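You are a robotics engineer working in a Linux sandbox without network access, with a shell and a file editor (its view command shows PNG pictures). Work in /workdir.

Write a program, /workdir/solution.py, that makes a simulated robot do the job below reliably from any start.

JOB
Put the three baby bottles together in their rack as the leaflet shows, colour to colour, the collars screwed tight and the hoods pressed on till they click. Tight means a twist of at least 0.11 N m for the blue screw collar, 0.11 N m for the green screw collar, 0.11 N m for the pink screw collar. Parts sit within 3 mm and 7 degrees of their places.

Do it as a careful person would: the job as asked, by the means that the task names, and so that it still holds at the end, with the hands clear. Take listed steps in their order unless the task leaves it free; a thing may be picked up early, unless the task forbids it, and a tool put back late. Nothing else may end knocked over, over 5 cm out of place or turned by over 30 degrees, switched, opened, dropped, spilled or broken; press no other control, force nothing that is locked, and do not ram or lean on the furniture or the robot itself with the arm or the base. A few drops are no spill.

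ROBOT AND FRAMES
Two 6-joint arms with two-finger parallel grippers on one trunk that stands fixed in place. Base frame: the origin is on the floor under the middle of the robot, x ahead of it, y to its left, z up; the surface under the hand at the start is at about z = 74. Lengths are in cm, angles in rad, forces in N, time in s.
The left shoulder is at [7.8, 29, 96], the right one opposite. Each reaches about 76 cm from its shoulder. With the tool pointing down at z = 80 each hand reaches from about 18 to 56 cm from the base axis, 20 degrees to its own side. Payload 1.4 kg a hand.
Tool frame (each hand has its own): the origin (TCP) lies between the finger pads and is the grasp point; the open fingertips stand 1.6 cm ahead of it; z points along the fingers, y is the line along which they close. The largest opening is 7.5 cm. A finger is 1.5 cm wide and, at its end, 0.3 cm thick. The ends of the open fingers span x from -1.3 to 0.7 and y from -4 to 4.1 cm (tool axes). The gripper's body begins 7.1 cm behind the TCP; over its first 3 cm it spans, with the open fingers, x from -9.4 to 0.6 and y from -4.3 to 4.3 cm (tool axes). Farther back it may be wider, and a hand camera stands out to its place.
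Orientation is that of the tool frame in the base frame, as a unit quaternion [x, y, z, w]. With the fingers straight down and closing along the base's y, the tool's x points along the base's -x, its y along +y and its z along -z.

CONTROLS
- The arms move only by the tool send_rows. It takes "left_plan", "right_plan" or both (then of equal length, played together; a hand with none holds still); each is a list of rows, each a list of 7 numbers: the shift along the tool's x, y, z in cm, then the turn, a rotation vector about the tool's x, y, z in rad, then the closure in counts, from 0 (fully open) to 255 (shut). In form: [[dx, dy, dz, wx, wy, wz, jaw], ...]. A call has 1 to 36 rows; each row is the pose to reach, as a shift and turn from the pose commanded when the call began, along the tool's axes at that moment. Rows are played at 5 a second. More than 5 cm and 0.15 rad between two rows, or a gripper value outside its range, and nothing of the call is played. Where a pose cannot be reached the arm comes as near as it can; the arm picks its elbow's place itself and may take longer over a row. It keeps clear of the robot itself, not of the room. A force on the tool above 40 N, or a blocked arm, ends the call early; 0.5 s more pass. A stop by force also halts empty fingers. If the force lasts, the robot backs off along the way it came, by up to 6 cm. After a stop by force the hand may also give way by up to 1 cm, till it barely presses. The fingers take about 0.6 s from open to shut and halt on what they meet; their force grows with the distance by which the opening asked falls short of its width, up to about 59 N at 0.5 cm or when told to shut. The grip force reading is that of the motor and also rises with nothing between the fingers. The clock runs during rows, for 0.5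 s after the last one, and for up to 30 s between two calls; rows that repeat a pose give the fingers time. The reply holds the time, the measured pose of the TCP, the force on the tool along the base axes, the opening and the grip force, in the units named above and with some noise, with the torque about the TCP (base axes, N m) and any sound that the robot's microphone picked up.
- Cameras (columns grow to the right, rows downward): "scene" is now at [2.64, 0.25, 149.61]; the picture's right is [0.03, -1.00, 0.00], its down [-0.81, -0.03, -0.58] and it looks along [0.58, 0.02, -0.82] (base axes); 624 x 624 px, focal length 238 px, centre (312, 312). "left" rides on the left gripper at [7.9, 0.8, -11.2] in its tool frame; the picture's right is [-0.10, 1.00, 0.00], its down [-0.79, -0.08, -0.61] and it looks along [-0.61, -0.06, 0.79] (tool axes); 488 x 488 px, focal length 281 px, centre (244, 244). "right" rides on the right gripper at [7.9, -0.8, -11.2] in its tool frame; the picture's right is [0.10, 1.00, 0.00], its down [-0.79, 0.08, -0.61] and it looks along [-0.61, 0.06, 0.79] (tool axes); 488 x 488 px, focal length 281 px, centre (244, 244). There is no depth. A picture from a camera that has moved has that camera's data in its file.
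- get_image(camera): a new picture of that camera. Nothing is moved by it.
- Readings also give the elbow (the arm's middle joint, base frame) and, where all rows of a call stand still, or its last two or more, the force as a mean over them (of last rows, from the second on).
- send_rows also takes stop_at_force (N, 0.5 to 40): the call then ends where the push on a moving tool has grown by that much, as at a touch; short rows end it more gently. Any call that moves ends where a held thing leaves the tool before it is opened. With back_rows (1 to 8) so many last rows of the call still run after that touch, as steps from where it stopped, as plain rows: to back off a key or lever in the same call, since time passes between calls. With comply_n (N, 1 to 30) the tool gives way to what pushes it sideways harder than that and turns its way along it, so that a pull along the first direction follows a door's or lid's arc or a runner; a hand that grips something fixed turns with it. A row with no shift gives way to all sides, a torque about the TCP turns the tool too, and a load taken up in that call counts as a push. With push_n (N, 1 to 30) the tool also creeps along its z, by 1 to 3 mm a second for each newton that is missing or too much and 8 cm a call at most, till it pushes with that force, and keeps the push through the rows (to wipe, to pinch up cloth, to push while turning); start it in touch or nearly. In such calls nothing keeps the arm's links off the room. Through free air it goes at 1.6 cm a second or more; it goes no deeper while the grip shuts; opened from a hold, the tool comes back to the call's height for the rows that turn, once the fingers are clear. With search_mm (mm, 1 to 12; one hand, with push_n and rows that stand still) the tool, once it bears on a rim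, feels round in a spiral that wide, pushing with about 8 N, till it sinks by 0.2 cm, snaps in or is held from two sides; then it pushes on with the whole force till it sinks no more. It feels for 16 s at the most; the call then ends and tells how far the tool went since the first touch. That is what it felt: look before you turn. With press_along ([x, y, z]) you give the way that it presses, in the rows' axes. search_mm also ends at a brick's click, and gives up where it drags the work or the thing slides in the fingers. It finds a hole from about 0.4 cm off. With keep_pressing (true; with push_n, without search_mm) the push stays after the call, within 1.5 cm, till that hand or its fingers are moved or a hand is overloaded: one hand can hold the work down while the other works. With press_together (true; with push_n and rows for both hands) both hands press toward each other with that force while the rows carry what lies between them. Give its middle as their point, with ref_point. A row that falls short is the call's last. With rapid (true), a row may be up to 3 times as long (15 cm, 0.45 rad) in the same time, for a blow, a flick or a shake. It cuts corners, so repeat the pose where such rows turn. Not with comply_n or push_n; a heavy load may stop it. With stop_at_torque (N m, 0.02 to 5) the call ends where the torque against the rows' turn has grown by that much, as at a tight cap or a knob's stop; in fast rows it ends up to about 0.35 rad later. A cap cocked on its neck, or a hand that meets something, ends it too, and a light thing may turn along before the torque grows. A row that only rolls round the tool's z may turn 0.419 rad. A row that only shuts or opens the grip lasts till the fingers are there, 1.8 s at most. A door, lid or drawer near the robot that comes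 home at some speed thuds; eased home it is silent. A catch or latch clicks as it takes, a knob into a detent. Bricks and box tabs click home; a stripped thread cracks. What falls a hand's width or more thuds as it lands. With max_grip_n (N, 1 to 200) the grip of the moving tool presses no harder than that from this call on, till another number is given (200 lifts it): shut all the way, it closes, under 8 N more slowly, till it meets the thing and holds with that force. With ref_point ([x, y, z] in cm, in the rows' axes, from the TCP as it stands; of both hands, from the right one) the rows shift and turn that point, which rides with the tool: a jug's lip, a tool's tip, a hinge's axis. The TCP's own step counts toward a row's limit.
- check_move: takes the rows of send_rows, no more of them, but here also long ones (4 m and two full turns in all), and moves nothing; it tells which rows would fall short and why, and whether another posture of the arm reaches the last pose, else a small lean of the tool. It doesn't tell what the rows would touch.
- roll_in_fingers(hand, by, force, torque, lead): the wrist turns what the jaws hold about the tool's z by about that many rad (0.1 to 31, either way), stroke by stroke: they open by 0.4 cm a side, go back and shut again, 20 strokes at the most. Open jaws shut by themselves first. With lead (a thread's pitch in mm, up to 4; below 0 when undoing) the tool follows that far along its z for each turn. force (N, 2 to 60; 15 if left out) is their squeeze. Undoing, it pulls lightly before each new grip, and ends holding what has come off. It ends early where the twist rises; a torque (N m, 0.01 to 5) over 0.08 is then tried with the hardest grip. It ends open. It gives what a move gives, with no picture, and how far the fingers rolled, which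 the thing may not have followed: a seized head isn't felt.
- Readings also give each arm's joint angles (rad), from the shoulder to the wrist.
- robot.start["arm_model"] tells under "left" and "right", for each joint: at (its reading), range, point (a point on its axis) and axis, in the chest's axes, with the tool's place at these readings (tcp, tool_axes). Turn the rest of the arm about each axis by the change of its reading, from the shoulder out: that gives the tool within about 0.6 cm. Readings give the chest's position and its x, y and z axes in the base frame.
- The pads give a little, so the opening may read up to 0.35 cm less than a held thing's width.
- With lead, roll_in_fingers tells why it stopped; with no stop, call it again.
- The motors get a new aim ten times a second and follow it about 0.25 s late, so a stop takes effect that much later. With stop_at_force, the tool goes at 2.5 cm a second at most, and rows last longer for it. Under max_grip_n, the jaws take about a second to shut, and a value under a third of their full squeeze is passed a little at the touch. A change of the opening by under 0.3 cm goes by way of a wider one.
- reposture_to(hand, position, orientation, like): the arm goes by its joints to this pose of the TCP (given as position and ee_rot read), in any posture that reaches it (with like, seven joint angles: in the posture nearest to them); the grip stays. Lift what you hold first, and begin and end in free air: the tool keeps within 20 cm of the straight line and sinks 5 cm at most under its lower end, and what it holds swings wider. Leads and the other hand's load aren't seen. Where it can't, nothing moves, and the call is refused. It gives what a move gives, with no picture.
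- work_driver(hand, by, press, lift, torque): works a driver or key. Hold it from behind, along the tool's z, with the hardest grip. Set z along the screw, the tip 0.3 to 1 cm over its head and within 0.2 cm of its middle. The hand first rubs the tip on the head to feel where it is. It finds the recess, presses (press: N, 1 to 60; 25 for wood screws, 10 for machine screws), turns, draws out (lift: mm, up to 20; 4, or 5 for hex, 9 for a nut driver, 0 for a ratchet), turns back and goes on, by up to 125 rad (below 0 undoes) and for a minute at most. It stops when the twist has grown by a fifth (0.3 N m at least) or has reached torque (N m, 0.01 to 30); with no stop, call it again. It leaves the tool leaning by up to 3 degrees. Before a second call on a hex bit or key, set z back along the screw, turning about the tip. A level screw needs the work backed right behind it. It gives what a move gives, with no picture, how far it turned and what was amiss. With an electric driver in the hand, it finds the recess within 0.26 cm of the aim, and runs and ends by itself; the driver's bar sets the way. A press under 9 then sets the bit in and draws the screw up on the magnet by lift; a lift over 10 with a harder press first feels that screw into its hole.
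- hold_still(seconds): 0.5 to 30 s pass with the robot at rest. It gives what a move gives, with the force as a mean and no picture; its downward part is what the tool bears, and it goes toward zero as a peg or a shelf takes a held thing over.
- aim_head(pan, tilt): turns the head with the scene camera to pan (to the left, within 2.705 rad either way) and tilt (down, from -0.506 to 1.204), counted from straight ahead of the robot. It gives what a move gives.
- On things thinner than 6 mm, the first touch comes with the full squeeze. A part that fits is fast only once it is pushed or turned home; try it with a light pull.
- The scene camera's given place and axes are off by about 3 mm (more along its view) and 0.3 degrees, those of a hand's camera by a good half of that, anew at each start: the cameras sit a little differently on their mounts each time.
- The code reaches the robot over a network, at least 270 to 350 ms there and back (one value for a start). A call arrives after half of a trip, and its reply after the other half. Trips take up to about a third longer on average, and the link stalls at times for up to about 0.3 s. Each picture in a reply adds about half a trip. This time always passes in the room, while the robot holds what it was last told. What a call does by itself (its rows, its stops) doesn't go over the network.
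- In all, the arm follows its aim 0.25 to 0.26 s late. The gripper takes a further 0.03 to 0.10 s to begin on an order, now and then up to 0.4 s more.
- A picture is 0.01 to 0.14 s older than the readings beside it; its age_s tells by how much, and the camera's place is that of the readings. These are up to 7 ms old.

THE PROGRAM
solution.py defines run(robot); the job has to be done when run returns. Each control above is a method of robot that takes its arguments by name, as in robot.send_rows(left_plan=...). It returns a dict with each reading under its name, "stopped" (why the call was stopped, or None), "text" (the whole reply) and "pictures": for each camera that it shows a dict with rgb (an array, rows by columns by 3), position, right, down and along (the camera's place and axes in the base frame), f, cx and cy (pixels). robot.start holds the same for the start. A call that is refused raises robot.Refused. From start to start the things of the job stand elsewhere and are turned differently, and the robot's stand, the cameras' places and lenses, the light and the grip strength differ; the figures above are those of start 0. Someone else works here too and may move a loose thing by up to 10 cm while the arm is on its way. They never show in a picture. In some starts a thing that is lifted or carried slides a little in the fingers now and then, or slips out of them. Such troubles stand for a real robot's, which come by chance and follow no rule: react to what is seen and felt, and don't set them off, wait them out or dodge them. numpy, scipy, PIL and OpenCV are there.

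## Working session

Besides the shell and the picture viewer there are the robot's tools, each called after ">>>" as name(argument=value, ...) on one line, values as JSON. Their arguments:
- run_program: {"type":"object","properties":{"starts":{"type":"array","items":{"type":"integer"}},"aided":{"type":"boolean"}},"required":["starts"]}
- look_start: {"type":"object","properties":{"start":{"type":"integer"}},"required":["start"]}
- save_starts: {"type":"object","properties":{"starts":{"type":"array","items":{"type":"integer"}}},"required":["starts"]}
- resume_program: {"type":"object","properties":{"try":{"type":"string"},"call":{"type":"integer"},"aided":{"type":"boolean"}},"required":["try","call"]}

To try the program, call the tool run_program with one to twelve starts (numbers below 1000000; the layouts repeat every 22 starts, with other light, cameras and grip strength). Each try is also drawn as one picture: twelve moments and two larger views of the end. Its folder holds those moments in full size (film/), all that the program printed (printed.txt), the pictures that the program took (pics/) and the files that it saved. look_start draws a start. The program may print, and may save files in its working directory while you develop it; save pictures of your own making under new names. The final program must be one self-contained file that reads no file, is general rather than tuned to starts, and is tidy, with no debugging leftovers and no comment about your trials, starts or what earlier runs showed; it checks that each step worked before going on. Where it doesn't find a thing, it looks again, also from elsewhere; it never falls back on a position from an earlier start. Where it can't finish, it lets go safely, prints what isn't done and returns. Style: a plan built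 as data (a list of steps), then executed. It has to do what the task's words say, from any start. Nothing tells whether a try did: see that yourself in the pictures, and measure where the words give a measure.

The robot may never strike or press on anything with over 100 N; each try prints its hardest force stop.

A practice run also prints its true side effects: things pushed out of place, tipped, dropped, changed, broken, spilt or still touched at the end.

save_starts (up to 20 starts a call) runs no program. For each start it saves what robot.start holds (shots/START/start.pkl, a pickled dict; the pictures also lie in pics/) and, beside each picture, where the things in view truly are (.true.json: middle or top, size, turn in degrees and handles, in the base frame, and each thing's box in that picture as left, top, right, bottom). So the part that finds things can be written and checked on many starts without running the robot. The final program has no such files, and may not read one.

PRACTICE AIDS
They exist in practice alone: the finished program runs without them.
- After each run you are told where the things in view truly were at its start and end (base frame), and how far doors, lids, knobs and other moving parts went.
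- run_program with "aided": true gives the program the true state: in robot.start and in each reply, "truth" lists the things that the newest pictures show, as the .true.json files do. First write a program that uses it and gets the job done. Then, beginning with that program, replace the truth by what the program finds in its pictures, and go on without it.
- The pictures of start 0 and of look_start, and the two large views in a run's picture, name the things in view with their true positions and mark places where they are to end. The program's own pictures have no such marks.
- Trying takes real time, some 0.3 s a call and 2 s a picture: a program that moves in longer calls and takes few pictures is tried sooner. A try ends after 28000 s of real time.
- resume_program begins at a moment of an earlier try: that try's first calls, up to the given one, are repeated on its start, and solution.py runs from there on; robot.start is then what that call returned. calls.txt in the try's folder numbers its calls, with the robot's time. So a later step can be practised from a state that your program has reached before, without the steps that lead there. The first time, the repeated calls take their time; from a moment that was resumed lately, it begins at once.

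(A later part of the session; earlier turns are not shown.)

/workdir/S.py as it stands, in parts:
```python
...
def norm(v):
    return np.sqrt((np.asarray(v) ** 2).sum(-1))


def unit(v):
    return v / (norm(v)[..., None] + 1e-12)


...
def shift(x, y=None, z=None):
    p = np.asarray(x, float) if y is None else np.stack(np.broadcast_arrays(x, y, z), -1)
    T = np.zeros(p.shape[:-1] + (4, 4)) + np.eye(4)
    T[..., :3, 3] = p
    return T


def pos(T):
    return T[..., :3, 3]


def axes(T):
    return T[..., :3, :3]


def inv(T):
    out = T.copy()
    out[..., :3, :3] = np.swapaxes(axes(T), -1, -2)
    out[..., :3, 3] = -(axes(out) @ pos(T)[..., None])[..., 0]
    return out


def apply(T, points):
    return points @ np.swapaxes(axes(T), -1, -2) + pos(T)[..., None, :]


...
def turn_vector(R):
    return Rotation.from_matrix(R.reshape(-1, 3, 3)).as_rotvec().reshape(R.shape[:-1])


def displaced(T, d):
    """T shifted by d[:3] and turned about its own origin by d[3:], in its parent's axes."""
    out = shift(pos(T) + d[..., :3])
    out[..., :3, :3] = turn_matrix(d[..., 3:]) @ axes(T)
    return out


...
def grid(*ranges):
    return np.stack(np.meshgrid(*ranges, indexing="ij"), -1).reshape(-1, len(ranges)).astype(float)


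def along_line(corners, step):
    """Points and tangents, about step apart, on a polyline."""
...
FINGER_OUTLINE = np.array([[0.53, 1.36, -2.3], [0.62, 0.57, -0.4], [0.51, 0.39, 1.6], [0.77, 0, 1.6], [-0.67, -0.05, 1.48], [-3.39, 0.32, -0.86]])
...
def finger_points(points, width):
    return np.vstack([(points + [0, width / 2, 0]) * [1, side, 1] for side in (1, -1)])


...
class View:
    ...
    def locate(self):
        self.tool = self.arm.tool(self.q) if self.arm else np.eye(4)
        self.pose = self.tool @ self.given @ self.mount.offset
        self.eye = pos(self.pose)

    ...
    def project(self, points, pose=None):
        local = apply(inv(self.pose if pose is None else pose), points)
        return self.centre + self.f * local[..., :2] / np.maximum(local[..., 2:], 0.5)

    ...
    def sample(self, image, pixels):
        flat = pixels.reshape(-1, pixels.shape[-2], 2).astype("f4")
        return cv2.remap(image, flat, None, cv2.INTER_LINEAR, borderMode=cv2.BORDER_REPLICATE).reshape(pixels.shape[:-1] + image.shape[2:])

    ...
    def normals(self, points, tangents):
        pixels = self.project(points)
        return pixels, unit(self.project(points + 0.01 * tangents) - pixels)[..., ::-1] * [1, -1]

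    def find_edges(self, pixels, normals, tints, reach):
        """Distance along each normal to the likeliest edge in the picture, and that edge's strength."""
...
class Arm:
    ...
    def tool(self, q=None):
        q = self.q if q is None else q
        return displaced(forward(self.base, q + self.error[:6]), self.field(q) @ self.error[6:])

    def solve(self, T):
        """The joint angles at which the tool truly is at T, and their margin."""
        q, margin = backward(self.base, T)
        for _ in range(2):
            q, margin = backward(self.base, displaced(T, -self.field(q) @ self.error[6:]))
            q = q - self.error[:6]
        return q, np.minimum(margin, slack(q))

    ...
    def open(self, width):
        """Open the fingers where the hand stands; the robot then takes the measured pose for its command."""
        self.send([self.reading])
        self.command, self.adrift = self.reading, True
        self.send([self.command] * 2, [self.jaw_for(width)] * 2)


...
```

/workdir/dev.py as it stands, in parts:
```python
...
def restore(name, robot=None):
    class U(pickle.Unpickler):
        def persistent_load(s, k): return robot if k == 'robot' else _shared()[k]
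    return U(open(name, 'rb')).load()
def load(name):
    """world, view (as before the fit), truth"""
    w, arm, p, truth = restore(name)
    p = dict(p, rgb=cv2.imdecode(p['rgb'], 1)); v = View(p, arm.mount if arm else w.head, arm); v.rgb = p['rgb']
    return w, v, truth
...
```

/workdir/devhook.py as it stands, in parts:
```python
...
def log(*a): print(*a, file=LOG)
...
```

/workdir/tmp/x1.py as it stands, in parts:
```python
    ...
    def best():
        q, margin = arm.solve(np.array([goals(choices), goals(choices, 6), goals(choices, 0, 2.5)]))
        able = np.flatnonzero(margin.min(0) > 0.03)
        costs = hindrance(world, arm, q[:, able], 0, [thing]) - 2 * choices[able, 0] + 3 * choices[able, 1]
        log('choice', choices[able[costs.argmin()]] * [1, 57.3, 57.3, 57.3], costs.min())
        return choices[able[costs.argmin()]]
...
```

```bash
cd /workdir && ls runs | tail -1; grep -A4 TOUCH runs/046*/log.txt | grep -v "#" | cut -c1-220 | head -50; cat src/40_fit.py
```

```text
046_start65
TOUCH left 6 [ 0.69  0.5   0.28  0.16  0.01 -0.13 -0.28 -0.39 -0.38 -0.39] mount {'offset': array([[ 1.  , -0.  , -0.  ,  0.06],
       [ 0.  ,  1.  ,  0.  ,  0.08],
       [ 0.  , -0.  ,  1.  , -0.07],
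       [ 0.  ,  0.  ,  0.  ,  1.  ]]), 'grey': array([0.11, 0.21], dtype=float32)}
--
TOUCH left 18 [ 0.5   0.31  0.14 -0.02 -0.1  -0.35 -0.35 -0.34] mount {'offset': array([[ 1.  , -0.  ,  0.  ,  0.06],
       [ 0.  ,  1.  ,  0.  ,  0.08],
       [-0.  , -0.  ,  1.  , -0.07],
       [ 0.  ,  0.  ,  0.  ,  1.  ]]), 'grey': array([0.11, 0.21], dtype=float32)}
--
TOUCH left 30 [ 0.43  0.11 -0.19 -0.25 -0.25] mount {'offset': array([[ 1.  , -0.  ,  0.  ,  0.05],
       [ 0.  ,  1.  ,  0.  ,  0.08],
       [-0.  , -0.  ,  1.  , -0.07],
       [ 0.  ,  0.  ,  0.  ,  1.  ]]), 'grey': array([0.11, 0.21], dtype=float32)}
--
TOUCH left 42 the left arm was stopped: out of reach
--
TOUCH right 6 [3.33 3.34 3.34] mount {'offset': array([[ 1.  , -0.  ,  0.  , -0.06],
       [ 0.  ,  1.  ,  0.  ,  0.07],
       [-0.  , -0.  ,  1.  ,  0.02],
       [ 0.  ,  0.  ,  0.  ,  1.  ]]), 'grey': array([0.08, 0.18], dtype=float32)}
--
TOUCH right 18 [0.29 0.12 0.12 0.12] mount {'offset': array([[ 1.  , -0.  ,  0.  , -0.06],
       [ 0.  ,  1.  ,  0.  ,  0.07],
       [-0.  , -0.  ,  1.  ,  0.02],
       [ 0.  ,  0.  ,  0.  ,  1.  ]]), 'grey': array([0.08, 0.18], dtype=float32)}
--
TOUCH right 30 [0.36 0.12 0.07 0.06] mount {'offset': array([[ 1.  , -0.  ,  0.  , -0.06],
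       [ 0.  ,  1.  ,  0.  ,  0.07],
       [-0.  , -0.  ,  1.  ,  0.02],
       [ 0.  ,  0.  ,  0.  ,  1.  ]]), 'grey': array([0.08, 0.18], dtype=float32)}
--
TOUCH right 42 [0.33 0.05 0.05 0.03] mount {'offset': array([[ 1.  , -0.  ,  0.  , -0.06],
       [ 0.  ,  1.  ,  0.  ,  0.06],
       [-0.  , -0.  ,  1.  ,  0.03],
       [ 0.  ,  0.  ,  0.  ,  1.  ]]), 'grey': array([0.08, 0.18], dtype=float32)}
class Fit:
    """Brings the estimate into line with one picture."""

    def __init__(self, view, things, estimate):
        self.view, self.estimate = view, estimate
        self.things = [thing for thing in things if thing.holder in (None, view.arm)]
        self.total = np.zeros(len(estimate.cov))
        self.information = np.zeros_like(estimate.cov)
        self.support, self.count, self.outlines = Counter(), Counter(), {}
        self.random = np.random.default_rng(0)
        self.trace()

    def trace(self, things=None):
        for thing in things or self.things:
            self.outlines[thing] = self.view.outline(thing, self.things)

    def edges(self, thing):
        points, tangents, tints = self.outlines[thing]
        pose = thing.pose()
        return apply(pose, points), tangents @ axes(pose).T, tints

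    def nudge(self, d):
        self.total = self.total + d
        self.estimate.nudge(d)
        self.view.locate()

    def search(self, cov, pixels_at, normals, tints, blurs=(5, 2.5, 1.3)):
        """The displacement, drawn from cov, under which edges agree best with the picture."""
        values, vectors = np.linalg.eigh(cov)
        root = vectors * np.sqrt(np.maximum(values, 0))
        spread = norm(pixels_at(root.T) - pixels_at(np.zeros((1, 6)))).mean(1)
        best = np.zeros((1, 6))
        for k, blur in enumerate(blurs):
            if blur > 1.5 * spread.max() and k < len(blurs) - 1:
                continue
            first = len(best) == 1
            count = int(np.clip(25 * np.prod(1 + 1.5 * spread / blur), 100, 2500)) if first else 400
            noise = self.random.normal(size=(count, 6)) * (1.3 if first else np.minimum(0.7, 0.8 * blur / (spread + 1e-9)))
            trial = np.vstack([best, best[np.arange(count) % len(best)] + noise])
            score = np.concatenate([self.view.agreement(pixels_at(part @ root.T), normals, tints, blur).mean(1)
                                    for part in np.array_split(trial, 1 + count // 400)])
            best = trial[np.argsort((trial ** 2).sum(1) * 0.004 / blur - score)[:8]]
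        return root @ best[0]

    def take(self, item, link, d):
        """Nudge everything as is likeliest if link @ item's error is d."""
        block = self.estimate.blocks[item]
        cross = self.estimate.cov[:, block] @ link.T
        self.nudge(cross @ np.linalg.solve(link @ cross[block], d))

    def find_hand(self, leave_out=()):
        view = self.view
        found = [self.edges(thing) for thing in self.things if not thing.holder and thing not in leave_out]
        points, tangents, tints = (column[::1 + len(column) // 350] for column in map(np.vstack, zip(*found)))
        if len(points) > 20:
            link, camera = view.arm.error_map(view.q), view.given @ view.mount.offset
            d = self.search(link @ self.estimate.of(view.arm) @ link.T, lambda d: view.project(points, displaced(view.tool, d) @ camera),
                            view.normals(points, tangents)[1], tints)
            self.take(view.arm, link, d)
            self.trace()

    def find_thing(self, thing):
        points, _, tints = self.outlines[thing]
        if len(points) > 8:
            parent = self.view.tool if thing.holder else np.eye(4)
            d = self.search(self.estimate.of(thing), lambda d: self.view.project(apply(parent @ displaced(thing.local, d), points)),
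                            self.view.normals(*self.edges(thing)[:2])[1], tints)
            self.take(thing, np.eye(6), d)
            self.trace([thing])

    def measure(self, thing, points, tangents, tints, reach):
        """Normal equations from the edges of one thing (None: the fingers)."""
        view, blocks = self.view, self.estimate.blocks
        pixels, normals = view.normals(points, tangents)
        miss, strength = view.find_edges(pixels, normals, tints, reach)
        pull = np.c_[normals * view.f, -(normals * (pixels - view.centre)).sum(1)] @ axes(view.pose).T
        pull /= ((points - view.eye) @ view.pose[:3, 2])[:, None]

        def about(origin, frame=np.eye(4)):
            return np.c_[pull @ axes(frame), np.cross(points - origin, pull) @ axes(frame)]

        columns = {view.mount: -about(view.eye, view.tool @ view.given)}
        if thing:
            columns[thing] = about(pos(thing.pose()), view.tool if thing.holder else np.eye(4))
            if view.arm and not thing.holder:
                columns[view.arm] = -about(pos(view.tool)) @ view.arm.error_map(view.q)
        weight = (strength > 0.02) / (1 + (miss / (0.3 * reach)) ** 2) ** 2 * min(1, 40 / len(miss)) / 0.6 ** 2
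        # The edges of one thing err together by a part of a pixel, and most so in the size that they give it.
        middle = points.mean(0)
        shared = about(middle, along(middle, unit(middle - view.eye)))
        shared *= np.array([0.2, 0.2, 0.7 if thing and thing.kind in SHAPES else 0.25, 0.2, 0.2, 0.2]) / (np.sqrt((shared ** 2).mean(0)) + 1e-6)
        J = np.c_[np.hstack(list(columns.values())), miss]
        rest = J - shared @ np.linalg.solve((shared.T * weight) @ shared + np.eye(6), (shared.T * weight) @ J)
        self.support[thing], self.count[thing] = ((abs(rest[:, -1]) < 1.2) & (strength > 0.025)).mean(), len(miss)
        normal = (J[:, :-1].T * weight) @ rest
        return np.r_[tuple(blocks[item] for item in columns)], normal[:, :-1], normal[:, -1]

    def refine(self, reaches, leave_out=(), least=0.0):
        """Pull the edges onto the picture's; with things left out, what the others do not tell stays as it was found."""
        view, cov, start = self.view, self.estimate.cov, self.total * bool(leave_out)
        for reach in reaches:
            found = [(thing, *self.edges(thing)) for thing in self.things if thing not in leave_out]
            if view.arm and not view.arm.held and view.width > 2.2:
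                points, tangents = along_line(FINGER_OUTLINE, 0.2)
                found.append((None, apply(view.tool, finger_points(points, view.width)), finger_points(tangents, 0) @ axes(view.tool).T,
                              np.zeros((2 * len(points), 2))))
            self.information, slope = np.zeros_like(cov), np.zeros(len(cov))
            for thing, points, tangents, tints in found:
                if len(points) >= 6:
                    index, information, pull = self.measure(thing, points, tangents, tints, reach)
                    if self.support[thing] >= least:
                        self.information[np.ix_(index, index)] += information
                        slope[index] += pull
            total = start + cov @ np.linalg.solve(np.eye(len(cov)) + self.information @ cov, slope + self.information @ (self.total - start))
            self.nudge(total - self.total)

    def quality(self):
        """The share of the expected edges that were found."""
        seen = [thing for thing in self.things if not thing.holder]
        return (10 + sum(self.support[thing] * self.count[thing] for thing in seen)) / (10 + sum(self.count[thing] for thing in seen))

    def commit(self):
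        cov = self.estimate.cov
        cov = cov @ np.linalg.inv(np.eye(len(cov)) + self.information @ cov)
        self.estimate.cov = (cov + cov.T) / 2
```

```bash
cd /workdir && cat src/30_view.py | sed -n 1,196p; grep -n "FINGER_OUTLINE\|class Mount" -A7 src/20_shapes.py src/10_geometry.py | head -50
```

```text
# ---------------------------------------------------------------------------
# Pictures, and one Gaussian estimate of all poses that they correct.
# ---------------------------------------------------------------------------

BLURS = (5, 2.5, 1.3, 0.7)


def likeness(distance, tint):
    return 1 / (1 + (distance / (0.06 + 0.3 * norm(tint))) ** 2)


def unlikeness(colours, tints):
    """How far colours (a tint and its glare) lie from tints; glare bleaches the pale teats."""
    pale = norm(tints - TINTS["teat"]) < 0.01
    return norm(colours[..., :2] - tints.astype("f4")) * (1 - 0.75 * pale * colours[..., 2])


def camera_pose(picture):
    u, _, vt = np.linalg.svd(np.array([picture["right"], picture["down"], picture["along"]]).T)
    pose = shift(picture["position"])
    pose[:3, :3] = u @ vt
    return pose


class Estimate:
    """The joint covariance of everything that can be nudged."""

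    def __init__(self):
        self.blocks, self.cov = {}, np.zeros((0, 0))

    def reset(self, item, cov):
        """Forget what was known of item."""
        if item not in self.blocks:
            self.blocks[item] = slice(len(self.cov), len(self.cov) + len(cov))
            self.cov = np.pad(self.cov, (0, len(cov)))
        self.loosen(item, cov, keep=0.0)

    def loosen(self, item, cov, keep=1.0):
        block = self.blocks[item]
        self.cov[block] *= np.reshape(keep, (-1, 1))
        self.cov[:, block] *= keep
        self.cov[block, block] += (np.diag(np.square(cov)) if np.ndim(cov) == 1 else cov) + 1e-10 * np.eye(len(cov))

    def of(self, item):
        return self.cov[self.blocks[item], self.blocks[item]]

    def nudge(self, d):
        for item, block in self.blocks.items():
            item.nudge(d[block])


class Mount:
    """How a camera sits off its given place, in its own axes, and the tint that it gives to grey."""

    def __init__(self):
        self.offset, self.grey = np.eye(4), None

    def nudge(self, d):
        self.offset = displaced(self.offset, d)


class View:
    """One picture. With an arm it is that hand's, and follows the estimate of the hand's pose."""

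    def __init__(self, picture, mount, arm=None):
        self.mount, self.arm, self.held = mount, arm, arm and arm.held
        self.given = arm.camera if arm else camera_pose(picture)
        if arm:
            self.q, self.width = arm.q.copy(), arm.width
        self.f, self.centre, self.size = picture["f"], np.array([picture["cx"], picture["cy"]]) - 0.5, len(picture["rgb"])
        r, g, b = np.moveaxis(np.log(cv2.GaussianBlur(picture["rgb"].astype("f4"), (0, 0), 0.6) + 12), -1, 0)
        self.tones = np.dstack([(r + g + b) / 3, 1.5 * (r - g), 1.2 * ((r + g) / 2 - b)])
        self.glare, self.blurs = np.clip((np.exp(b) - 207) / 30, 0, 1), {}
        self.locate()
        self.cover = np.zeros((self.size, self.size), "u1")
        if arm:
            self.mask_gripper()
        self.balance()

    def balance(self):
        """Take the camera's colour cast, as seen on the table, out of the tones."""
        if self.mount.grey is None:
            points = grid(np.arange(25, 75, 0.7), np.arange(-55, 55, 0.7), [TABLE])
            tints, grey = self.sample(self.tones, self.project(points[self.shows(points)]))[:, 1:], np.array([0.06, 0.13])
            for reach in (0.3, 0.15, 0.08, 0.05):
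                grey = np.median(tints[norm(tints - grey) < max(reach, np.percentile(norm(tints - grey), 5))], 0)
            self.mount.grey = grey
        self.tones[..., 1:] -= self.mount.grey

    def locate(self):
        self.tool = self.arm.tool(self.q) if self.arm else np.eye(4)
        self.pose = self.tool @ self.given @ self.mount.offset
        self.eye = pos(self.pose)

    def mask_gripper(self):
        """Mark the fingers with 1 and the gripper's body with 2."""
        body = grid([-9.7, 0.7], [-4.6, 4.6], [-5.4, -9.5])
        for value, hull in [(1, half) for half in np.split(finger_points(FINGER_HULL, self.width), 2)] + [(2, body)]:
            hull = cv2.convexHull(np.round(self.project(apply(self.tool, hull))).astype("i4"))
            cv2.fillConvexPoly(self.cover, hull, value)
            cv2.polylines(self.cover, [hull], True, value, 9)
        self.cover[int(0.82 * self.size):, int(0.15 * self.size):int(0.85 * self.size)] = 2

    def project(self, points, pose=None):
        local = apply(inv(self.pose if pose is None else pose), points)
        return self.centre + self.f * local[..., :2] / np.maximum(local[..., 2:], 0.5)

    def scale(self, points):
        """Pixels to the centimetre at these points."""
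        return self.f / norm(points - self.eye)

    def blur_for(self, point, length):
        return BLURS[abs(np.log(np.array(BLURS) / (length * self.scale(point)))).argmin()]

    def sample(self, image, pixels):
        flat = pixels.reshape(-1, pixels.shape[-2], 2).astype("f4")
        return cv2.remap(image, flat, None, cv2.INTER_LINEAR, borderMode=cv2.BORDER_REPLICATE).reshape(pixels.shape[:-1] + image.shape[2:])

    def shows(self, points):
        """Whether points fall in the picture and clear of the gripper."""
        pixels = self.project(points)
        inside = ((pixels > 3) & (pixels < self.size - 4)).all(-1) & ((points - self.eye) @ self.pose[:3, 2] > 2)
        column, row = np.moveaxis(np.clip(pixels + 0.5, 0, self.size - 1).astype(int), -1, 0)
        cover = self.cover[row, column]
        if self.arm:
            between = abs((points - pos(self.tool)) @ self.tool[:3, 1]) < self.width / 2 + 0.3 * (self.held is not None)
            cover = np.where((cover == 1) & between, 0, cover)
        return inside & (cover == 0)

    def normals(self, points, tangents):
        pixels = self.project(points)
        return pixels, unit(self.project(points + 0.01 * tangents) - pixels)[..., ::-1] * [1, -1]

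    def find_edges(self, pixels, normals, tints, reach):
        """Distance along each normal to the likeliest edge in the picture, and that edge's strength."""
        steps = np.arange(-reach - 2.5, reach + 2.6, 0.5)
        line, side = pixels[:, None] + normals[:, None] * steps[:, None], normals[:, None, ::-1] * [-1, 1]
        tones = sum(self.sample(self.tones, line + k * side) for k in (-1, 0, 1)) / 3
        unlike = norm(tones[..., 1:] - tints[:, None])
        sense = np.tanh((unlike[:, 8:] - unlike[:, :-8]) / 0.06) * tints.any(1)[:, None]
        slope = norm(tones[:, 2:] - tones[:, :-2]) + 1e-6
        left, inner, right = slope[:, 2:-4], slope[:, 3:-3], slope[:, 4:-2]
        score = ((inner >= left) & (inner > right)) * np.sqrt(np.minimum(inner, 0.2)) * np.exp(-0.5 * (steps[4:-4] / (0.8 * reach)) ** 2) * (1 + 0.5 * sense)
        best, each = score.argmax(1) + 3, np.arange(len(score))
        # Tones are logarithms, which pulls an edge toward its dark side; its place is taken from plain brightness.
        before, top, after = ((np.log(slope) + tones[:, 1:-1, 0])[each, best + k] for k in (-2, 0, 2))
        offset = np.clip(0.5 * (after - before) / np.maximum(2 * top - before - after, 0.15), -0.8, 0.8)
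        return steps[best + 1] + offset, slope[each, best] * (score.max(1) > 0)

    def blurred(self, blur):
        """The direction of the edges round each pixel, as a doubled angle, and the colour there."""
        if blur not in self.blurs:
            dx, dy = (cv2.Sobel(self.tones, -1, k, 1 - k) / 8 for k in (1, 0))
            xx, xy, yy = (dx * dx).sum(2), (dx * dy).sum(2), (dy * dy).sum(2)
            field = np.dstack([xx - yy, 2 * xy]) / (xx + yy + 0.03 ** 2)[..., None]
            self.blurs[blur] = cv2.GaussianBlur(field, (0, 0), blur), cv2.GaussianBlur(np.dstack([self.tones[..., 1:], self.glare]), (0, 0), 0.5 * blur)
        return self.blurs[blur]

    def agreement(self, pixels, normals, tints, blur):
        """How well edges lie on the picture's edges, with their own tint on the inner side."""
        field, colours = self.blurred(blur)
        found = self.sample(field, pixels)
        nx, ny = normals[..., 0], normals[..., 1]
        aligned = (nx * nx - ny * ny) * found[..., 0] + 2 * nx * ny * found[..., 1]
        outside, inside = (unlikeness(self.sample(colours, pixels + way * (0.5 + blur) * normals), tints) for way in (1, -1))
        tinted = np.maximum(np.tanh((outside - inside) / 0.06), -1.0 * (norm(tints) > 0.2)) * likeness(inside, tints)
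        return np.where(tints.any(-1), 0.6 * (aligned + tinted), aligned) * ((pixels > 0) & (pixels < self.size)).all(-1)

    def hidden(self, points, things):
        hidden = np.zeros(len(points), bool)
        for thing in things:
            for piece in thing.pieces:
                if isinstance(piece.shape, Lathe):
                    back = inv(thing.pose() @ piece.offset)
                    local, eye = apply(back, points), apply(back, self.eye[None])[0]
                    sight = unit(eye - local)
                    near = norm(piece.shape.middle - local) ** 2 - ((piece.shape.middle - local) * sight).sum(1) ** 2 < piece.shape.reach ** 2
                    if near.any():
                        hidden[near] |= piece.shape.hides(local[near], eye)
        return hidden

    def outline(self, thing, others=(), spacing=4.0):
        """Points and tangents, in the thing's own frame, and tints of the edges that this picture should show."""
        pose, found = thing.pose(), [np.zeros((0, 8))]
        for piece in thing.pieces:
            shape, eye = piece.shape, apply(inv(pose @ piece.offset), self.eye[None])[0]
            far = norm(eye - shape.middle)
            if far < shape.reach or angle_between((shape.middle - eye) @ axes(pose).T, self.pose[:3, 2]) < 0.9 + shape.reach / far:
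                points, tangents, sorts = shape.edges(eye, spacing * far / self.f)
                found.append(np.c_[points + pos(piece.offset), tangents, piece.tints[sorts]])
        found = np.vstack(found)
        found = found[self.shows(apply(pose, found[:, :3]))]
        found = found[~self.hidden(apply(pose, found[:, :3]), [other for other in others if other is not thing or len(thing.pieces) > 1])]
        cells = np.round(self.project(apply(pose, found[:, :3])) / (0.6 * spacing)) @ [1, 1000]
        found = found[np.sort(np.unique(cells, return_index=True)[1])]
        return found[:, :3], found[:, 3:6], found[:, 6:]
src/20_shapes.py:190:FINGER_OUTLINE = np.array([[0.53, 1.36, -2.3], [0.62, 0.57, -0.4], [0.51, 0.39, 1.6], [0.77, 0, 1.6], [-0.67, -0.05, 1.48], [-3.39, 0.32, -0.86]])
src/20_shapes.py:191:FINGER_HULL = np.vstack([FINGER_OUTLINE, [[0.7, 3.3, -5.6], [0.7, 0, -5.6], [-5.3, 0, -3.5], [-9.5, 0, -5.4], [-9.5, 3.0, -5.6]]])
src/20_shapes.py-192-FINGER_POINTS = np.vstack([[[0.7, 0, 1.6], [0.7, 0.38, 1.6], [0, 0.2, 1.6], [-0.8, 0, 1.6], [-0.8, 0.38, 1.6]]] + [along_line(line, step)[0] for line, step in (
src/20_shapes.py-193-    ([[0.7, 0, 1.6], [0.7, 0, -5.5]], 1.0), ([[0.7, 0.38, 1.6], [0.7, 0.6, -0.4], [0.7, 1.4, -2.3], [0.7, 3.0, -5.5]], 0.9),
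src/20_shapes.py-194-    ([[-0.8, 0, 1.6], [-5.5, 0, -3.5], [-9.5, 0, -5.4]], 1.2), ([[-0.8, 0.38, 1.6], [-3.0, 0.7, -0.8], [-5.5, 1.7, -3.5], [-9.0, 2.8, -5.4]], 1.2),
src/20_shapes.py-195-    ([[-0.4, 0.5, 0.6], [-2.0, 1.6, -2.5], [-4.0, 3.0, -5.5]], 1.4))])
src/20_shapes.py-196-HAND_SPHERES = np.vstack([
src/20_shapes.py-197-    np.c_[grid(np.linspace(-9, 0, 5), np.linspace(-3.6, 3.6, 5), [-6.4]), np.full(25, 1.1)],
src/20_shapes.py-198-    np.c_[grid([-8, -4.4, -0.8], [-2.8, 2.8], [-7.8]), np.full(6, 2.0)],
```

```bash
cd /workdir/tmp && cat > fo.py <<'EOF'
from dev import *
import sys
ims=[]
for a in sys.argv[1:]:
    run,n=a.split(':')
    w,view,truth=load(f'/workdir/runs/{run}/snap/{int(n):04d}.pkl')
    im=cv2.imread(f'/workdir/runs/{run}/snap/{int(n):04d}.jpg')
    pts,tg=along_line(FINGER_OUTLINE,0.2)
    for x,y in (view.project(apply(view.tool,finger_points(pts,view.width)))+.5)*2: im[int(y)%976,int(x)%976]=(0,0,255)
    ims.append(cv2.resize(im[300:976,150:826],None,fx=1.3,fy=1.3,interpolation=cv2.INTER_CUBIC))
cv2.imwrite('m.png',np.hstack(ims))
EOF
python3 fo.py 045_start65:282
```

```text
(no output)
```

View /workdir/tmp/m.png

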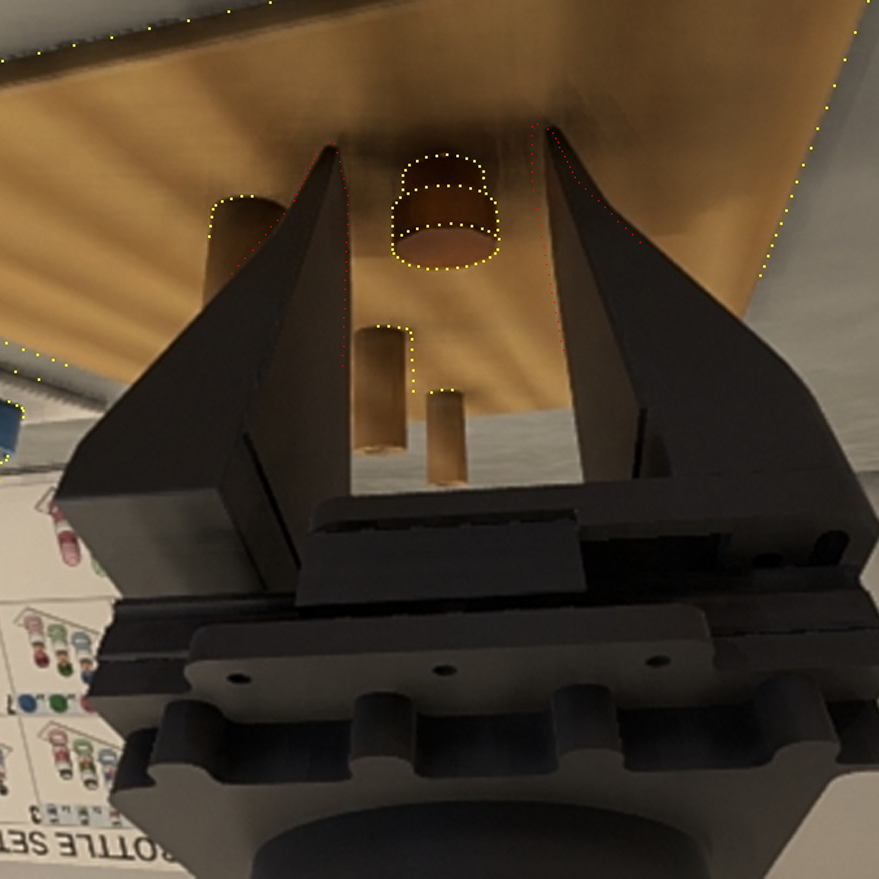

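```bash
cd /workdir && cat dev.py | head -40; ls shots | wc -l; ls shots | head -60 | tr '\n' ' '; ls runs/043_start65/snap/*.pkl | head -14 | tr '\n' ' '
```

```text
"""offline helpers"""
import sys; sys.path.insert(0,'/workdir')
import S, pickle, glob, os
from S import *
np.set_printoptions(precision=2, suppress=True, linewidth=200)
def _shared(): return dict(SHAPES, RING=RING, POST=POST, PLATE=PLATE, BOARD=BOARD, LEAFLET=LEAFLET)
def restore(name, robot=None):
    class U(pickle.Unpickler):
        def persistent_load(s, k): return robot if k == 'robot' else _shared()[k]
    return U(open(name, 'rb')).load()
def load(name):
    """world, view (as before the fit), truth"""
    w, arm, p, truth = restore(name)
    p = dict(p, rgb=cv2.imdecode(p['rgb'], 1)); v = View(p, arm.mount if arm else w.head, arm); v.rgb = p['rgb']
    return w, v, truth
def calls(run):
    out = []
    with open(f'/workdir/runs/{run}/calls.pkl', 'rb') as f:
        while True:
            try: out.append(pickle.load(f))
            except EOFError: return out
def side_view(v, pose, r=3.4, z0=-.5, z1=11.5, k=60):
    """picture resampled on the plane through the thing's axis, facing the camera"""
    eye = apply(inv(pose), v.eye[None])[0]; b = np.arctan2(eye[1], eye[0])
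    Z, R = np.meshgrid(np.arange(z1, z0, -1 / k), np.arange(-r, r, 1 / k), indexing='ij')
    d = np.hypot(*eye[:2]); c = abs(R) / d
    a = b + np.sign(R) * np.arccos(c)
    P = np.stack([abs(R) * np.cos(a), abs(R) * np.sin(a), Z], -1)
    px = v.project(apply(pose, P.reshape(-1, 3))).reshape(R.shape + (2,)).astype('f4')
    im = cv2.remap(v.rgb[..., ::-1].copy(), px, None, cv2.INTER_CUBIC)
    for z in range(int(np.ceil(z0)), int(z1) + 1):
        y = int((z1 - z) * k); cv2.line(im, (0, y), (12, y), (0, 255, 255)); cv2.putText(im, str(z), (12, y + 4), 0, .4, (0, 255, 255))
    for x in range(-int(r), int(r) + 1):
        X = int((x + r) * k); cv2.line(im, (X, 0), (X, 12), (0, 255, 255))
    return im
def kind_of(n): return 'hood' if 'hood' in n else n.split()[-1]
def true_pose(t):
    T = rot(2, rad(t['yaw'])) @ rot(0, rad(t['tilt'])) if t['tilt'] else np.eye(4)
    return shift(t['centre']) @ T @ shift(0, 0, -t['size'][2] / 2)
def survey_dir(s): return glob.glob(f'/workdir/runs/02[23]_start{s}')[0]
26
0 1 10 11 12 13 14 15 16 17 18 19 2 20 21 22 23 24 25 3 4 5 6 7 8 9 runs/043_start65/snap/0006.pkl runs/043_start65/snap/0008.pkl runs/043_start65/snap/0010.pkl runs/043_start65/snap/0012.pkl runs/043_start65/snap/0014.pkl runs/043_start65/snap/0016.pkl runs/043_start65/snap/0019.pkl runs/043_start65/snap/0021.pkl runs/043_start65/snap/0023.pkl runs/043_start65/snap/0025.pkl runs/043_start65/snap/0027.pkl runs/043_start65/snap/0030.pkl runs/043_start65/snap/0032.pkl runs/043_start65/snap/0038.pkl 
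```

```bash
cd /workdir/tmp && cat > mf.py <<'EOF'
from dev import *
import sys
pts,tg=along_line(FINGER_OUTLINE,0.1)
def fitmount(views, prior=(.15,.15,.4,.003,.003,.003)):
    prior=np.array(prior); best=None
    for z0 in (-.6,-.3,0,.3,.6):
        m=views[0].mount; m.offset=shift(0,0,z0); d=np.r_[0,0,z0,0,0,0.]
        for reach in (5,4,3,2,2):
            A=np.diag(1/prior**2); b=-d/prior**2; sup=[]
            for v in views:
                v.mount=m; v.locate()
                P=apply(v.tool,finger_points(pts,v.width)); T=finger_points(tg,0)@axes(v.tool).T
                px,n=v.normals(P,T); miss,st=v.find_edges(px,n,np.zeros((len(P),2)),reach)
                J=np.stack([((v.project(P,v.tool@v.given@displaced(m.offset,1e-4*e))-px)*n).sum(1)/1e-4 for e in np.eye(6)],1)
                w=(st>.02)/(1+(miss/(.3*reach))**2)**2*40/len(miss)/.36
                A+=(J.T*w)@J; b+=(J.T*w)@miss; sup.append(((abs(miss)<.8)&(st>.025)).mean())
            s=np.linalg.solve(A,b); d=d+s; m.offset=displaced(np.eye(4),d)
        if best is None or np.mean(sup)>best[0]: best=np.mean(sup),d,np.sqrt(np.diag(np.linalg.inv(A)))
    return best
if __name__=='__main__':
  for r in sorted(glob.glob(f'/workdir/runs/{sys.argv[1]}*')):
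    V={'left':[], 'right':[]}
    fs=sorted(glob.glob(r+'/snap/*.pkl'))
    for f in fs[:14]:
        w,v,t=load(f)
        if v.arm and not v.arm.held and v.width>7 and len(V[v.arm.name])<3: V[v.arm.name].append(v)
    w,_,_=load(fs[-1])
    for a in w.arms:
        s,d,sd=fitmount(V[a.name])
        print(r[-11:],a.name[0],f'sup {s:.2f}',d[:3],np.degrees(d[3:]),'sd',sd[2].round(2),'| in run',pos(a.mount.offset),np.degrees(turn_vector(axes(a.mount.offset))),V[a.name][0].width)
EOF
python3 mf.py 043 | head -30
```

```text
043_start45 l sup 0.62 [-0.08 -0.17 -0.  ] [-0.01 -0.01  0.17] sd 0.04 | in run [-0.11 -0.17  0.09] [-0.07  0.11 -0.09] 7.49
043_start45 r sup 0.68 [ 0.04 -0.08 -0.14] [0.01 0.03 0.07] sd 0.03 | in run [ 0.06 -0.1  -0.12] [-0.03 -0.01  0.13] 7.5
043_start47 l sup 0.67 [-0.07  0.01  0.16] [-0.09 -0.01  0.02] sd 0.02 | in run [-0.05  0.04  0.07] [-0.12 -0.03  0.12] 7.51
043_start47 r sup 0.47 [ 0.03 -0.15 -0.44] [0.03 0.01 0.02] sd 0.04 | in run [-0.03 -0.08 -0.01] [ 0.08  0.13 -0.01] 7.51
043_start48 l sup 0.67 [-0.04 -0.24 -0.22] [ 0.04 -0.02  0.01] sd 0.03 | in run [-0.04 -0.25 -0.18] [ 0.05 -0.05  0.  ] 7.5
043_start48 r sup 0.69 [0.02 0.08 0.55] [-0.09  0.01  0.1 ] sd 0.02 | in run [ 0.06 -0.18  0.33] [-0.07 -0.09  0.36] 7.5
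043_start53 l sup 0.42 [ 0.04 -0.17  0.71] [ 0.07 -0.01  0.07] sd 0.05 | in run [ 0.12  0.02 -0.06] [-0.07  0.03  0.03] 7.51
043_start53 r sup 0.67 [ 0.01 -0.11 -0.19] [-0.04  0.    0.04] sd 0.03 | in run [ 0.01 -0.12 -0.16] [-0.08  0.01  0.07] 7.5
043_start54 l sup 0.71 [ 0.03 -0.08  0.36] [-0.07  0.01 -0.06] sd 0.02 | in run [ 0.1  -0.04  0.19] [-0.13 -0.14  0.21] 7.52
043_start54 r sup 0.67 [-0.08 -0.2  -0.07] [-0.01 -0.02 -0.1 ] sd 0.03 | in run [-0.09 -0.24 -0.05] [-0.13 -0.01 -0.13] 7.49
043_start56 l sup 0.61 [ 0.15 -0.13 -0.13] [-0.02  0.05  0.05] sd 0.03 | in run [ 0.14 -0.14  0.1 ] [-0.12 -0.13  0.4 ] 7.49
043_start56 r sup 0.53 [ 0.2   0.02 -0.09] [-0.03  0.03 -0.09] sd 0.04 | in run [ 0.23 -0.06 -0.02] [-0.26 -0.02  0.11] 7.5
043_start57 l sup 0.64 [-0.12 -0.12 -0.16] [-0.01 -0.01  0.08] sd 0.03 | in run [-0.12 -0.13 -0.07] [ 0.03 -0.02 -0.07] 7.5
043_start57 r sup 0.64 [-0.07 -0.21 -0.21] [-0.01  0.    0.05] sd 0.03 | in run [-0.11  0.   -0.01] [ 0.22  0.06 -0.09] 7.47
043_start60 l sup 0.68 [ 0.02 -0.24  0.41] [ 0.02 -0.02 -0.1 ] sd 0.02 | in run [ 0.08 -0.19  0.21] [-0.07 -0.15  0.09] 7.52
043_start60 r sup 0.56 [-0.11 -0.14  0.08] [-0.   -0.    0.05] sd 0.03 | in run [-0.18 -0.13  0.12] [-0.08  0.28 -0.26] 7.5
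043_start62 l sup 0.45 [ 0.06 -0.24  0.11] [ 0.08  0.06 -0.03] sd 0.04 | in run [ 0.08 -0.35  0.27] [-0.07 -0.14 -0.1 ] 7.49
043_start62 r sup 0.65 [ 0.03 -0.19  0.19] [ 0.    0.   -0.04] sd 0.03 | in run [ 0.01 -0.21  0.19] [-0.11  0.06 -0.1 ] 7.5
043_start65 l sup 0.64 [-0.07 -0.01  0.5 ] [-0.07 -0.02 -0.06] sd 0.03 | in run [ 0.08  0.06 -0.07] [-0.18 -0.09  0.18] 7.49
043_start65 r sup 0.68 [-0.06  0.07  0.05] [-0.09  0.01  0.18] sd 0.03 | in run [-0.07  0.05  0.02] [-0.18  0.06  0.2 ] 7.48
043_start72 l sup 0.70 [-0.04 -0.09  0.11] [0.01 0.   0.04] sd 0.02 | in run [-0.09 -0.11  0.06] [-0.1   0.18  0.06] 7.48
043_start72 r sup 0.66 [-0.14 -0.03 -0.07] [-0.06 -0.01  0.07] sd 0.03 | in run [-0.17 -0.1  -0.07] [-0.39  0.09  0.09] 7.48
043_start73 l sup 0.68 [ 0.09 -0.2   0.06] [-0.02  0.   -0.01] sd 0.03 | in run [ 0.16 -0.23  0.08] [-0.18 -0.27  0.19] 7.49
043_start73 r sup 0.54 [ 0.12 -0.02 -0.24] [-0.03  0.02 -0.08] sd 0.03 | in run [ 0.16  0.01 -0.2 ] [-0.21 -0.13  0.06] 7.51
```

```bash
cd /workdir/tmp && cat > mf2.py <<'EOF'
from mf import *
ims=[]
for a in sys.argv[1:]:
    run,name=a.split(':'); V=[]
    for f in sorted(glob.glob(f'/workdir/runs/{run}/snap/*.pkl'))[:14]:
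        w,v,t=load(f)
        if v.arm and v.arm.name[0]==name and v.width>7 and len(V)<3: V.append(v)
    s,d,sd=fitmount(V); v=V[0]; v.mount.offset=displaced(np.eye(4),d); v.locate()
    im=cv2.resize((255*(v.rgb[...,::-1]/255.)**.55).astype('u1'),None,fx=3,fy=3,interpolation=cv2.INTER_CUBIC)
    for x,y in (v.project(apply(v.tool,finger_points(pts,v.width)))+.5)*3: im[int(y),int(x)]=(0,0,255)
    ims.append(im[540:1140,100:1400])
cv2.imwrite('m.png',np.vstack(ims))
EOF
python3 mf2.py 043_start53:l 043_start47:r
```

```text
(no output)
```

View /workdir/tmp/m.png

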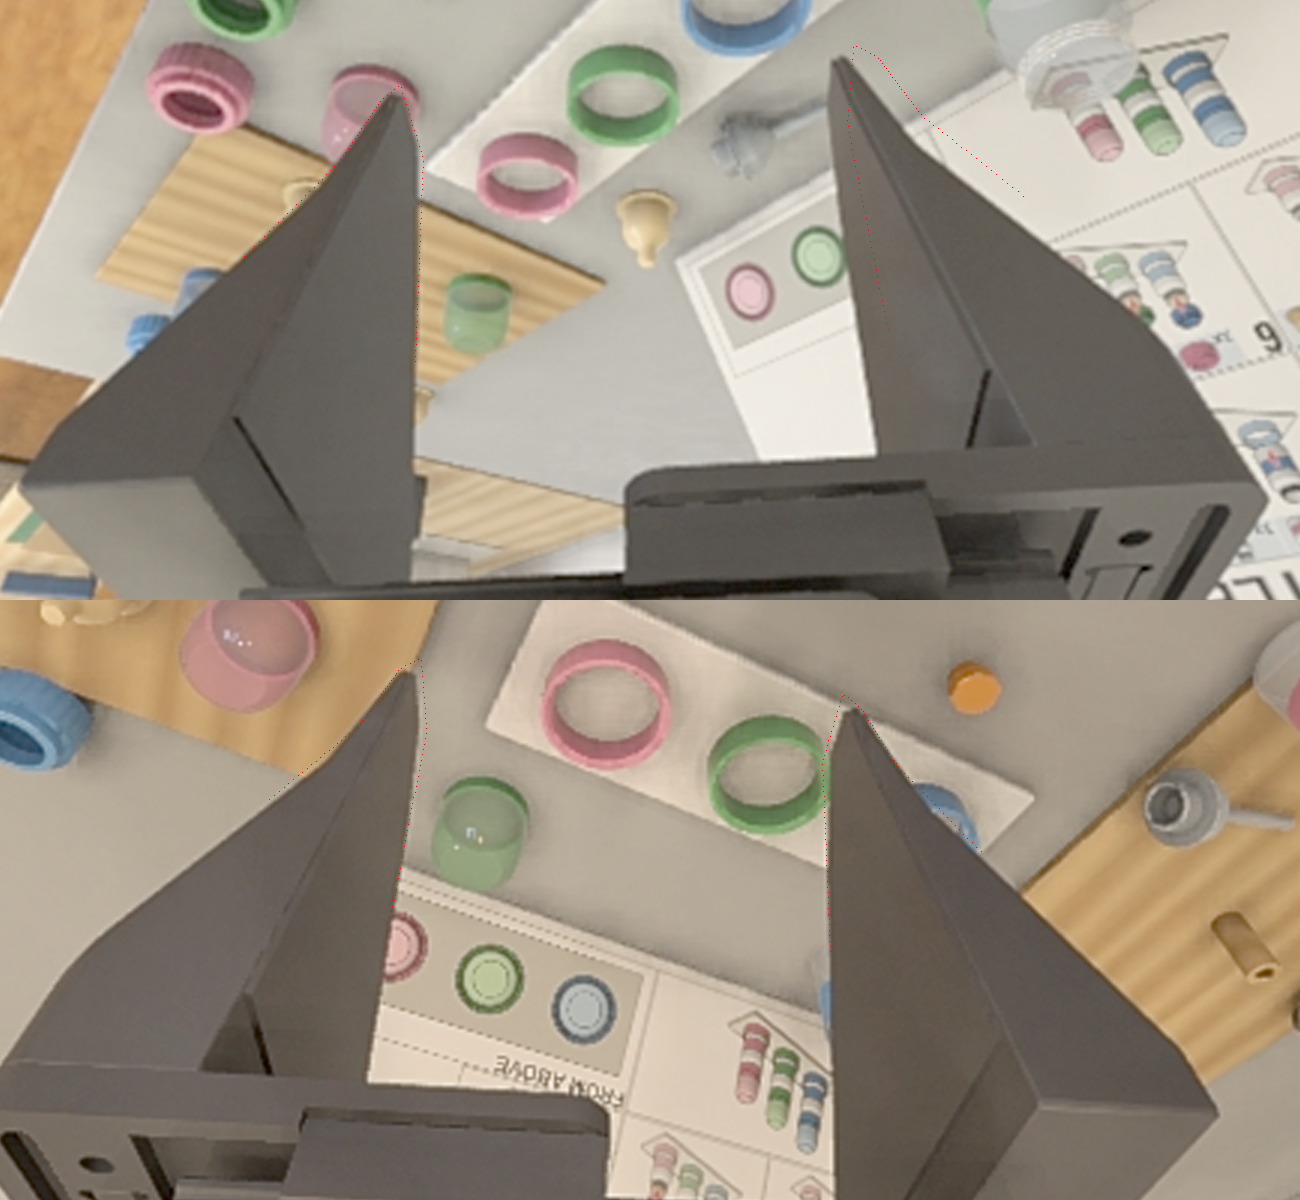

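```bash
cd /workdir/tmp && cat > fb0.py <<'EOF'
from dev import *
# collect small records: tones, camera, width for empty-hand pictures of every run/arm
import random
random.seed(0); data={}
for r in sorted(glob.glob('/workdir/runs/04[1-3]_*')):
    fs=sorted(glob.glob(r+'/snap/*.pkl'))
    for f in fs[:14]+random.sample(fs[14:],min(len(fs)-14,40)) if len(fs)>14 else []:
        w,arm,p,t=restore(f)
        if not arm or arm.held or arm.width<2.5: continue
        L=data.setdefault((r[14:],arm.name),[])
        wide=arm.width>7.3
        if sum((x['width']>7.3)==wide for x in L)<(2 if wide else 3):
            L.append(dict(png=p['rgb'],f=p['f'],c=np.array([p['cx'],p['cy']])-.5,cam=arm.camera,width=arm.width))
pickle.dump(data,open('fb.pkl','wb')); print(len(data), sum(map(len,data.values())))
EOF
time python3 fb0.py; grep -n "def along_line" -A10 ../src/*.py | head -14; grep -n "def displaced" -A8 ../src/10_geometry.py
```

```text
47 230
../src/10_geometry.py:103:def along_line(corners, step):
../src/10_geometry.py-104-    """Points and tangents, about step apart, on a polyline."""
../src/10_geometry.py-105-    corners = np.asarray(corners, float)
../src/10_geometry.py-106-    points, tangents = [], []
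../src/10_geometry.py-107-    for a, b in zip(corners[:-1], corners[1:]):
../src/10_geometry.py-108-        n = max(1, int(norm(b - a) / step + 0.5))
../src/10_geometry.py-109-        points.append(a + (b - a) * ((np.arange(n) + 0.5) / n)[:, None])
../src/10_geometry.py-110-        tangents.append(np.tile(unit(b - a), (n, 1)))
../src/10_geometry.py-111-    return np.vstack(points), np.vstack(tangents)
../src/10_geometry.py-112-
../src/10_geometry.py-113-
78:def displaced(T, d):
79-    """T shifted by d[:3] and turned about its own origin by d[3:], in its parent's axes."""
80-    out = shift(pos(T) + d[..., :3])
81-    out[..., :3, :3] = turn_matrix(d[..., 3:]) @ axes(T)
82-    return out
83-
84-
85-def difference(A, B):
86-    """The displacement that takes A to B."""
real	0m2.063s
user	0m1.188s
sys	0m0.430s
```

```bash
cd /workdir/tmp && cat > fb1.py <<'EOF'
from dev import *
data=pickle.load(open('fb.pkl','rb'))
class V(View):
    def __init__(s,r):
        s.rgb=cv2.imdecode(r['png'],1); s.f,s.centre,s.size,s.width,s.given=r['f'],r['c'],488,r['width'],r['cam']
        rr,g,b=np.moveaxis(np.log(cv2.GaussianBlur(s.rgb.astype('f4'),(0,0),.6)+12),-1,0)
        s.tones=np.dstack([(rr+g+b)/3,1.5*(rr-g),1.2*((rr+g)/2-b)]); s.pose=s.given
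OUT=np.array([[.55,2.75,-4.6],[.53,2.0,-3.4],[0.53,1.36,-2.3],[.58,.95,-1.3],[0.62,0.57,-0.4],[.56,.48,.6],[0.51,0.39,1.6],[0.77,0,1.6],[-0.67,-0.05,1.48],[-2,.1,.3],[-3.39,0.32,-0.86],[-5.3,.3,-2.7]])
views={k:[V(r) for r in L] for k,L in data.items()}
def geom(out,width,step=.15,counts=None):
    P,T,W=[],[],[]
    for i in range(len(out)-1):
        n=max(1,int(norm(OUT[i+1]-OUT[i])/step+.5)); t=(np.arange(n)+.5)/n
        w=np.zeros((n,len(out))); w[:,i]=1-t; w[:,i+1]=t; W.append(w); T.append(np.tile(unit(out[i+1]-out[i]),(n,1)))
    W=np.vstack(W); return finger_points(W@out,width),finger_points(np.vstack(T),0),W
def search(v,out):
    P,T,W=geom(out,v.width,.3); v.pose=v.given; px,n=v.normals(P,T); n=n*np.repeat([1,-1],len(P)//2)[:,None]
    d=grid(np.arange(-.5,.51,.05),np.arange(-.6,.61,.05),np.arange(-1,1.01,.1))
    px=v.project(P,v.given@shift(d)); b=v.tones[...,0].copy()
    sc=np.tanh((v.sample(b,px+1.5*n)-v.sample(b,px-1.5*n))/.4).mean(1)
    return d[abs(sc).argmax()],sc[abs(sc).argmax()]
if __name__=='__main__':
    D={}
    for k,L in views.items():
        res=[search(v,OUT) for v in L if v.width>7.3]
        D[k]=np.r_[max(res,key=lambda r:abs(r[1]))[0],0,0,0]
        print(k,*[f'{d} {s:.2f}' for d,s in res])
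    pickle.dump(D,open('fbD.pkl','wb'))
EOF
time python3 fb1.py | head -50
```

```text
Traceback (most recent call last):
  File "/workdir/tmp/fb1.py", line 26, in <module>
    D[k]=np.r_[max(res,key=lambda r:abs(r[1]))[0],0,0,0]
               ~~~^^^^^^^^^^^^^^^^^^^^^^^^^^^^
ValueError: max() iterable argument is empty

real	0m2.983s
user	0m2.269s
sys	0m0.905s
```

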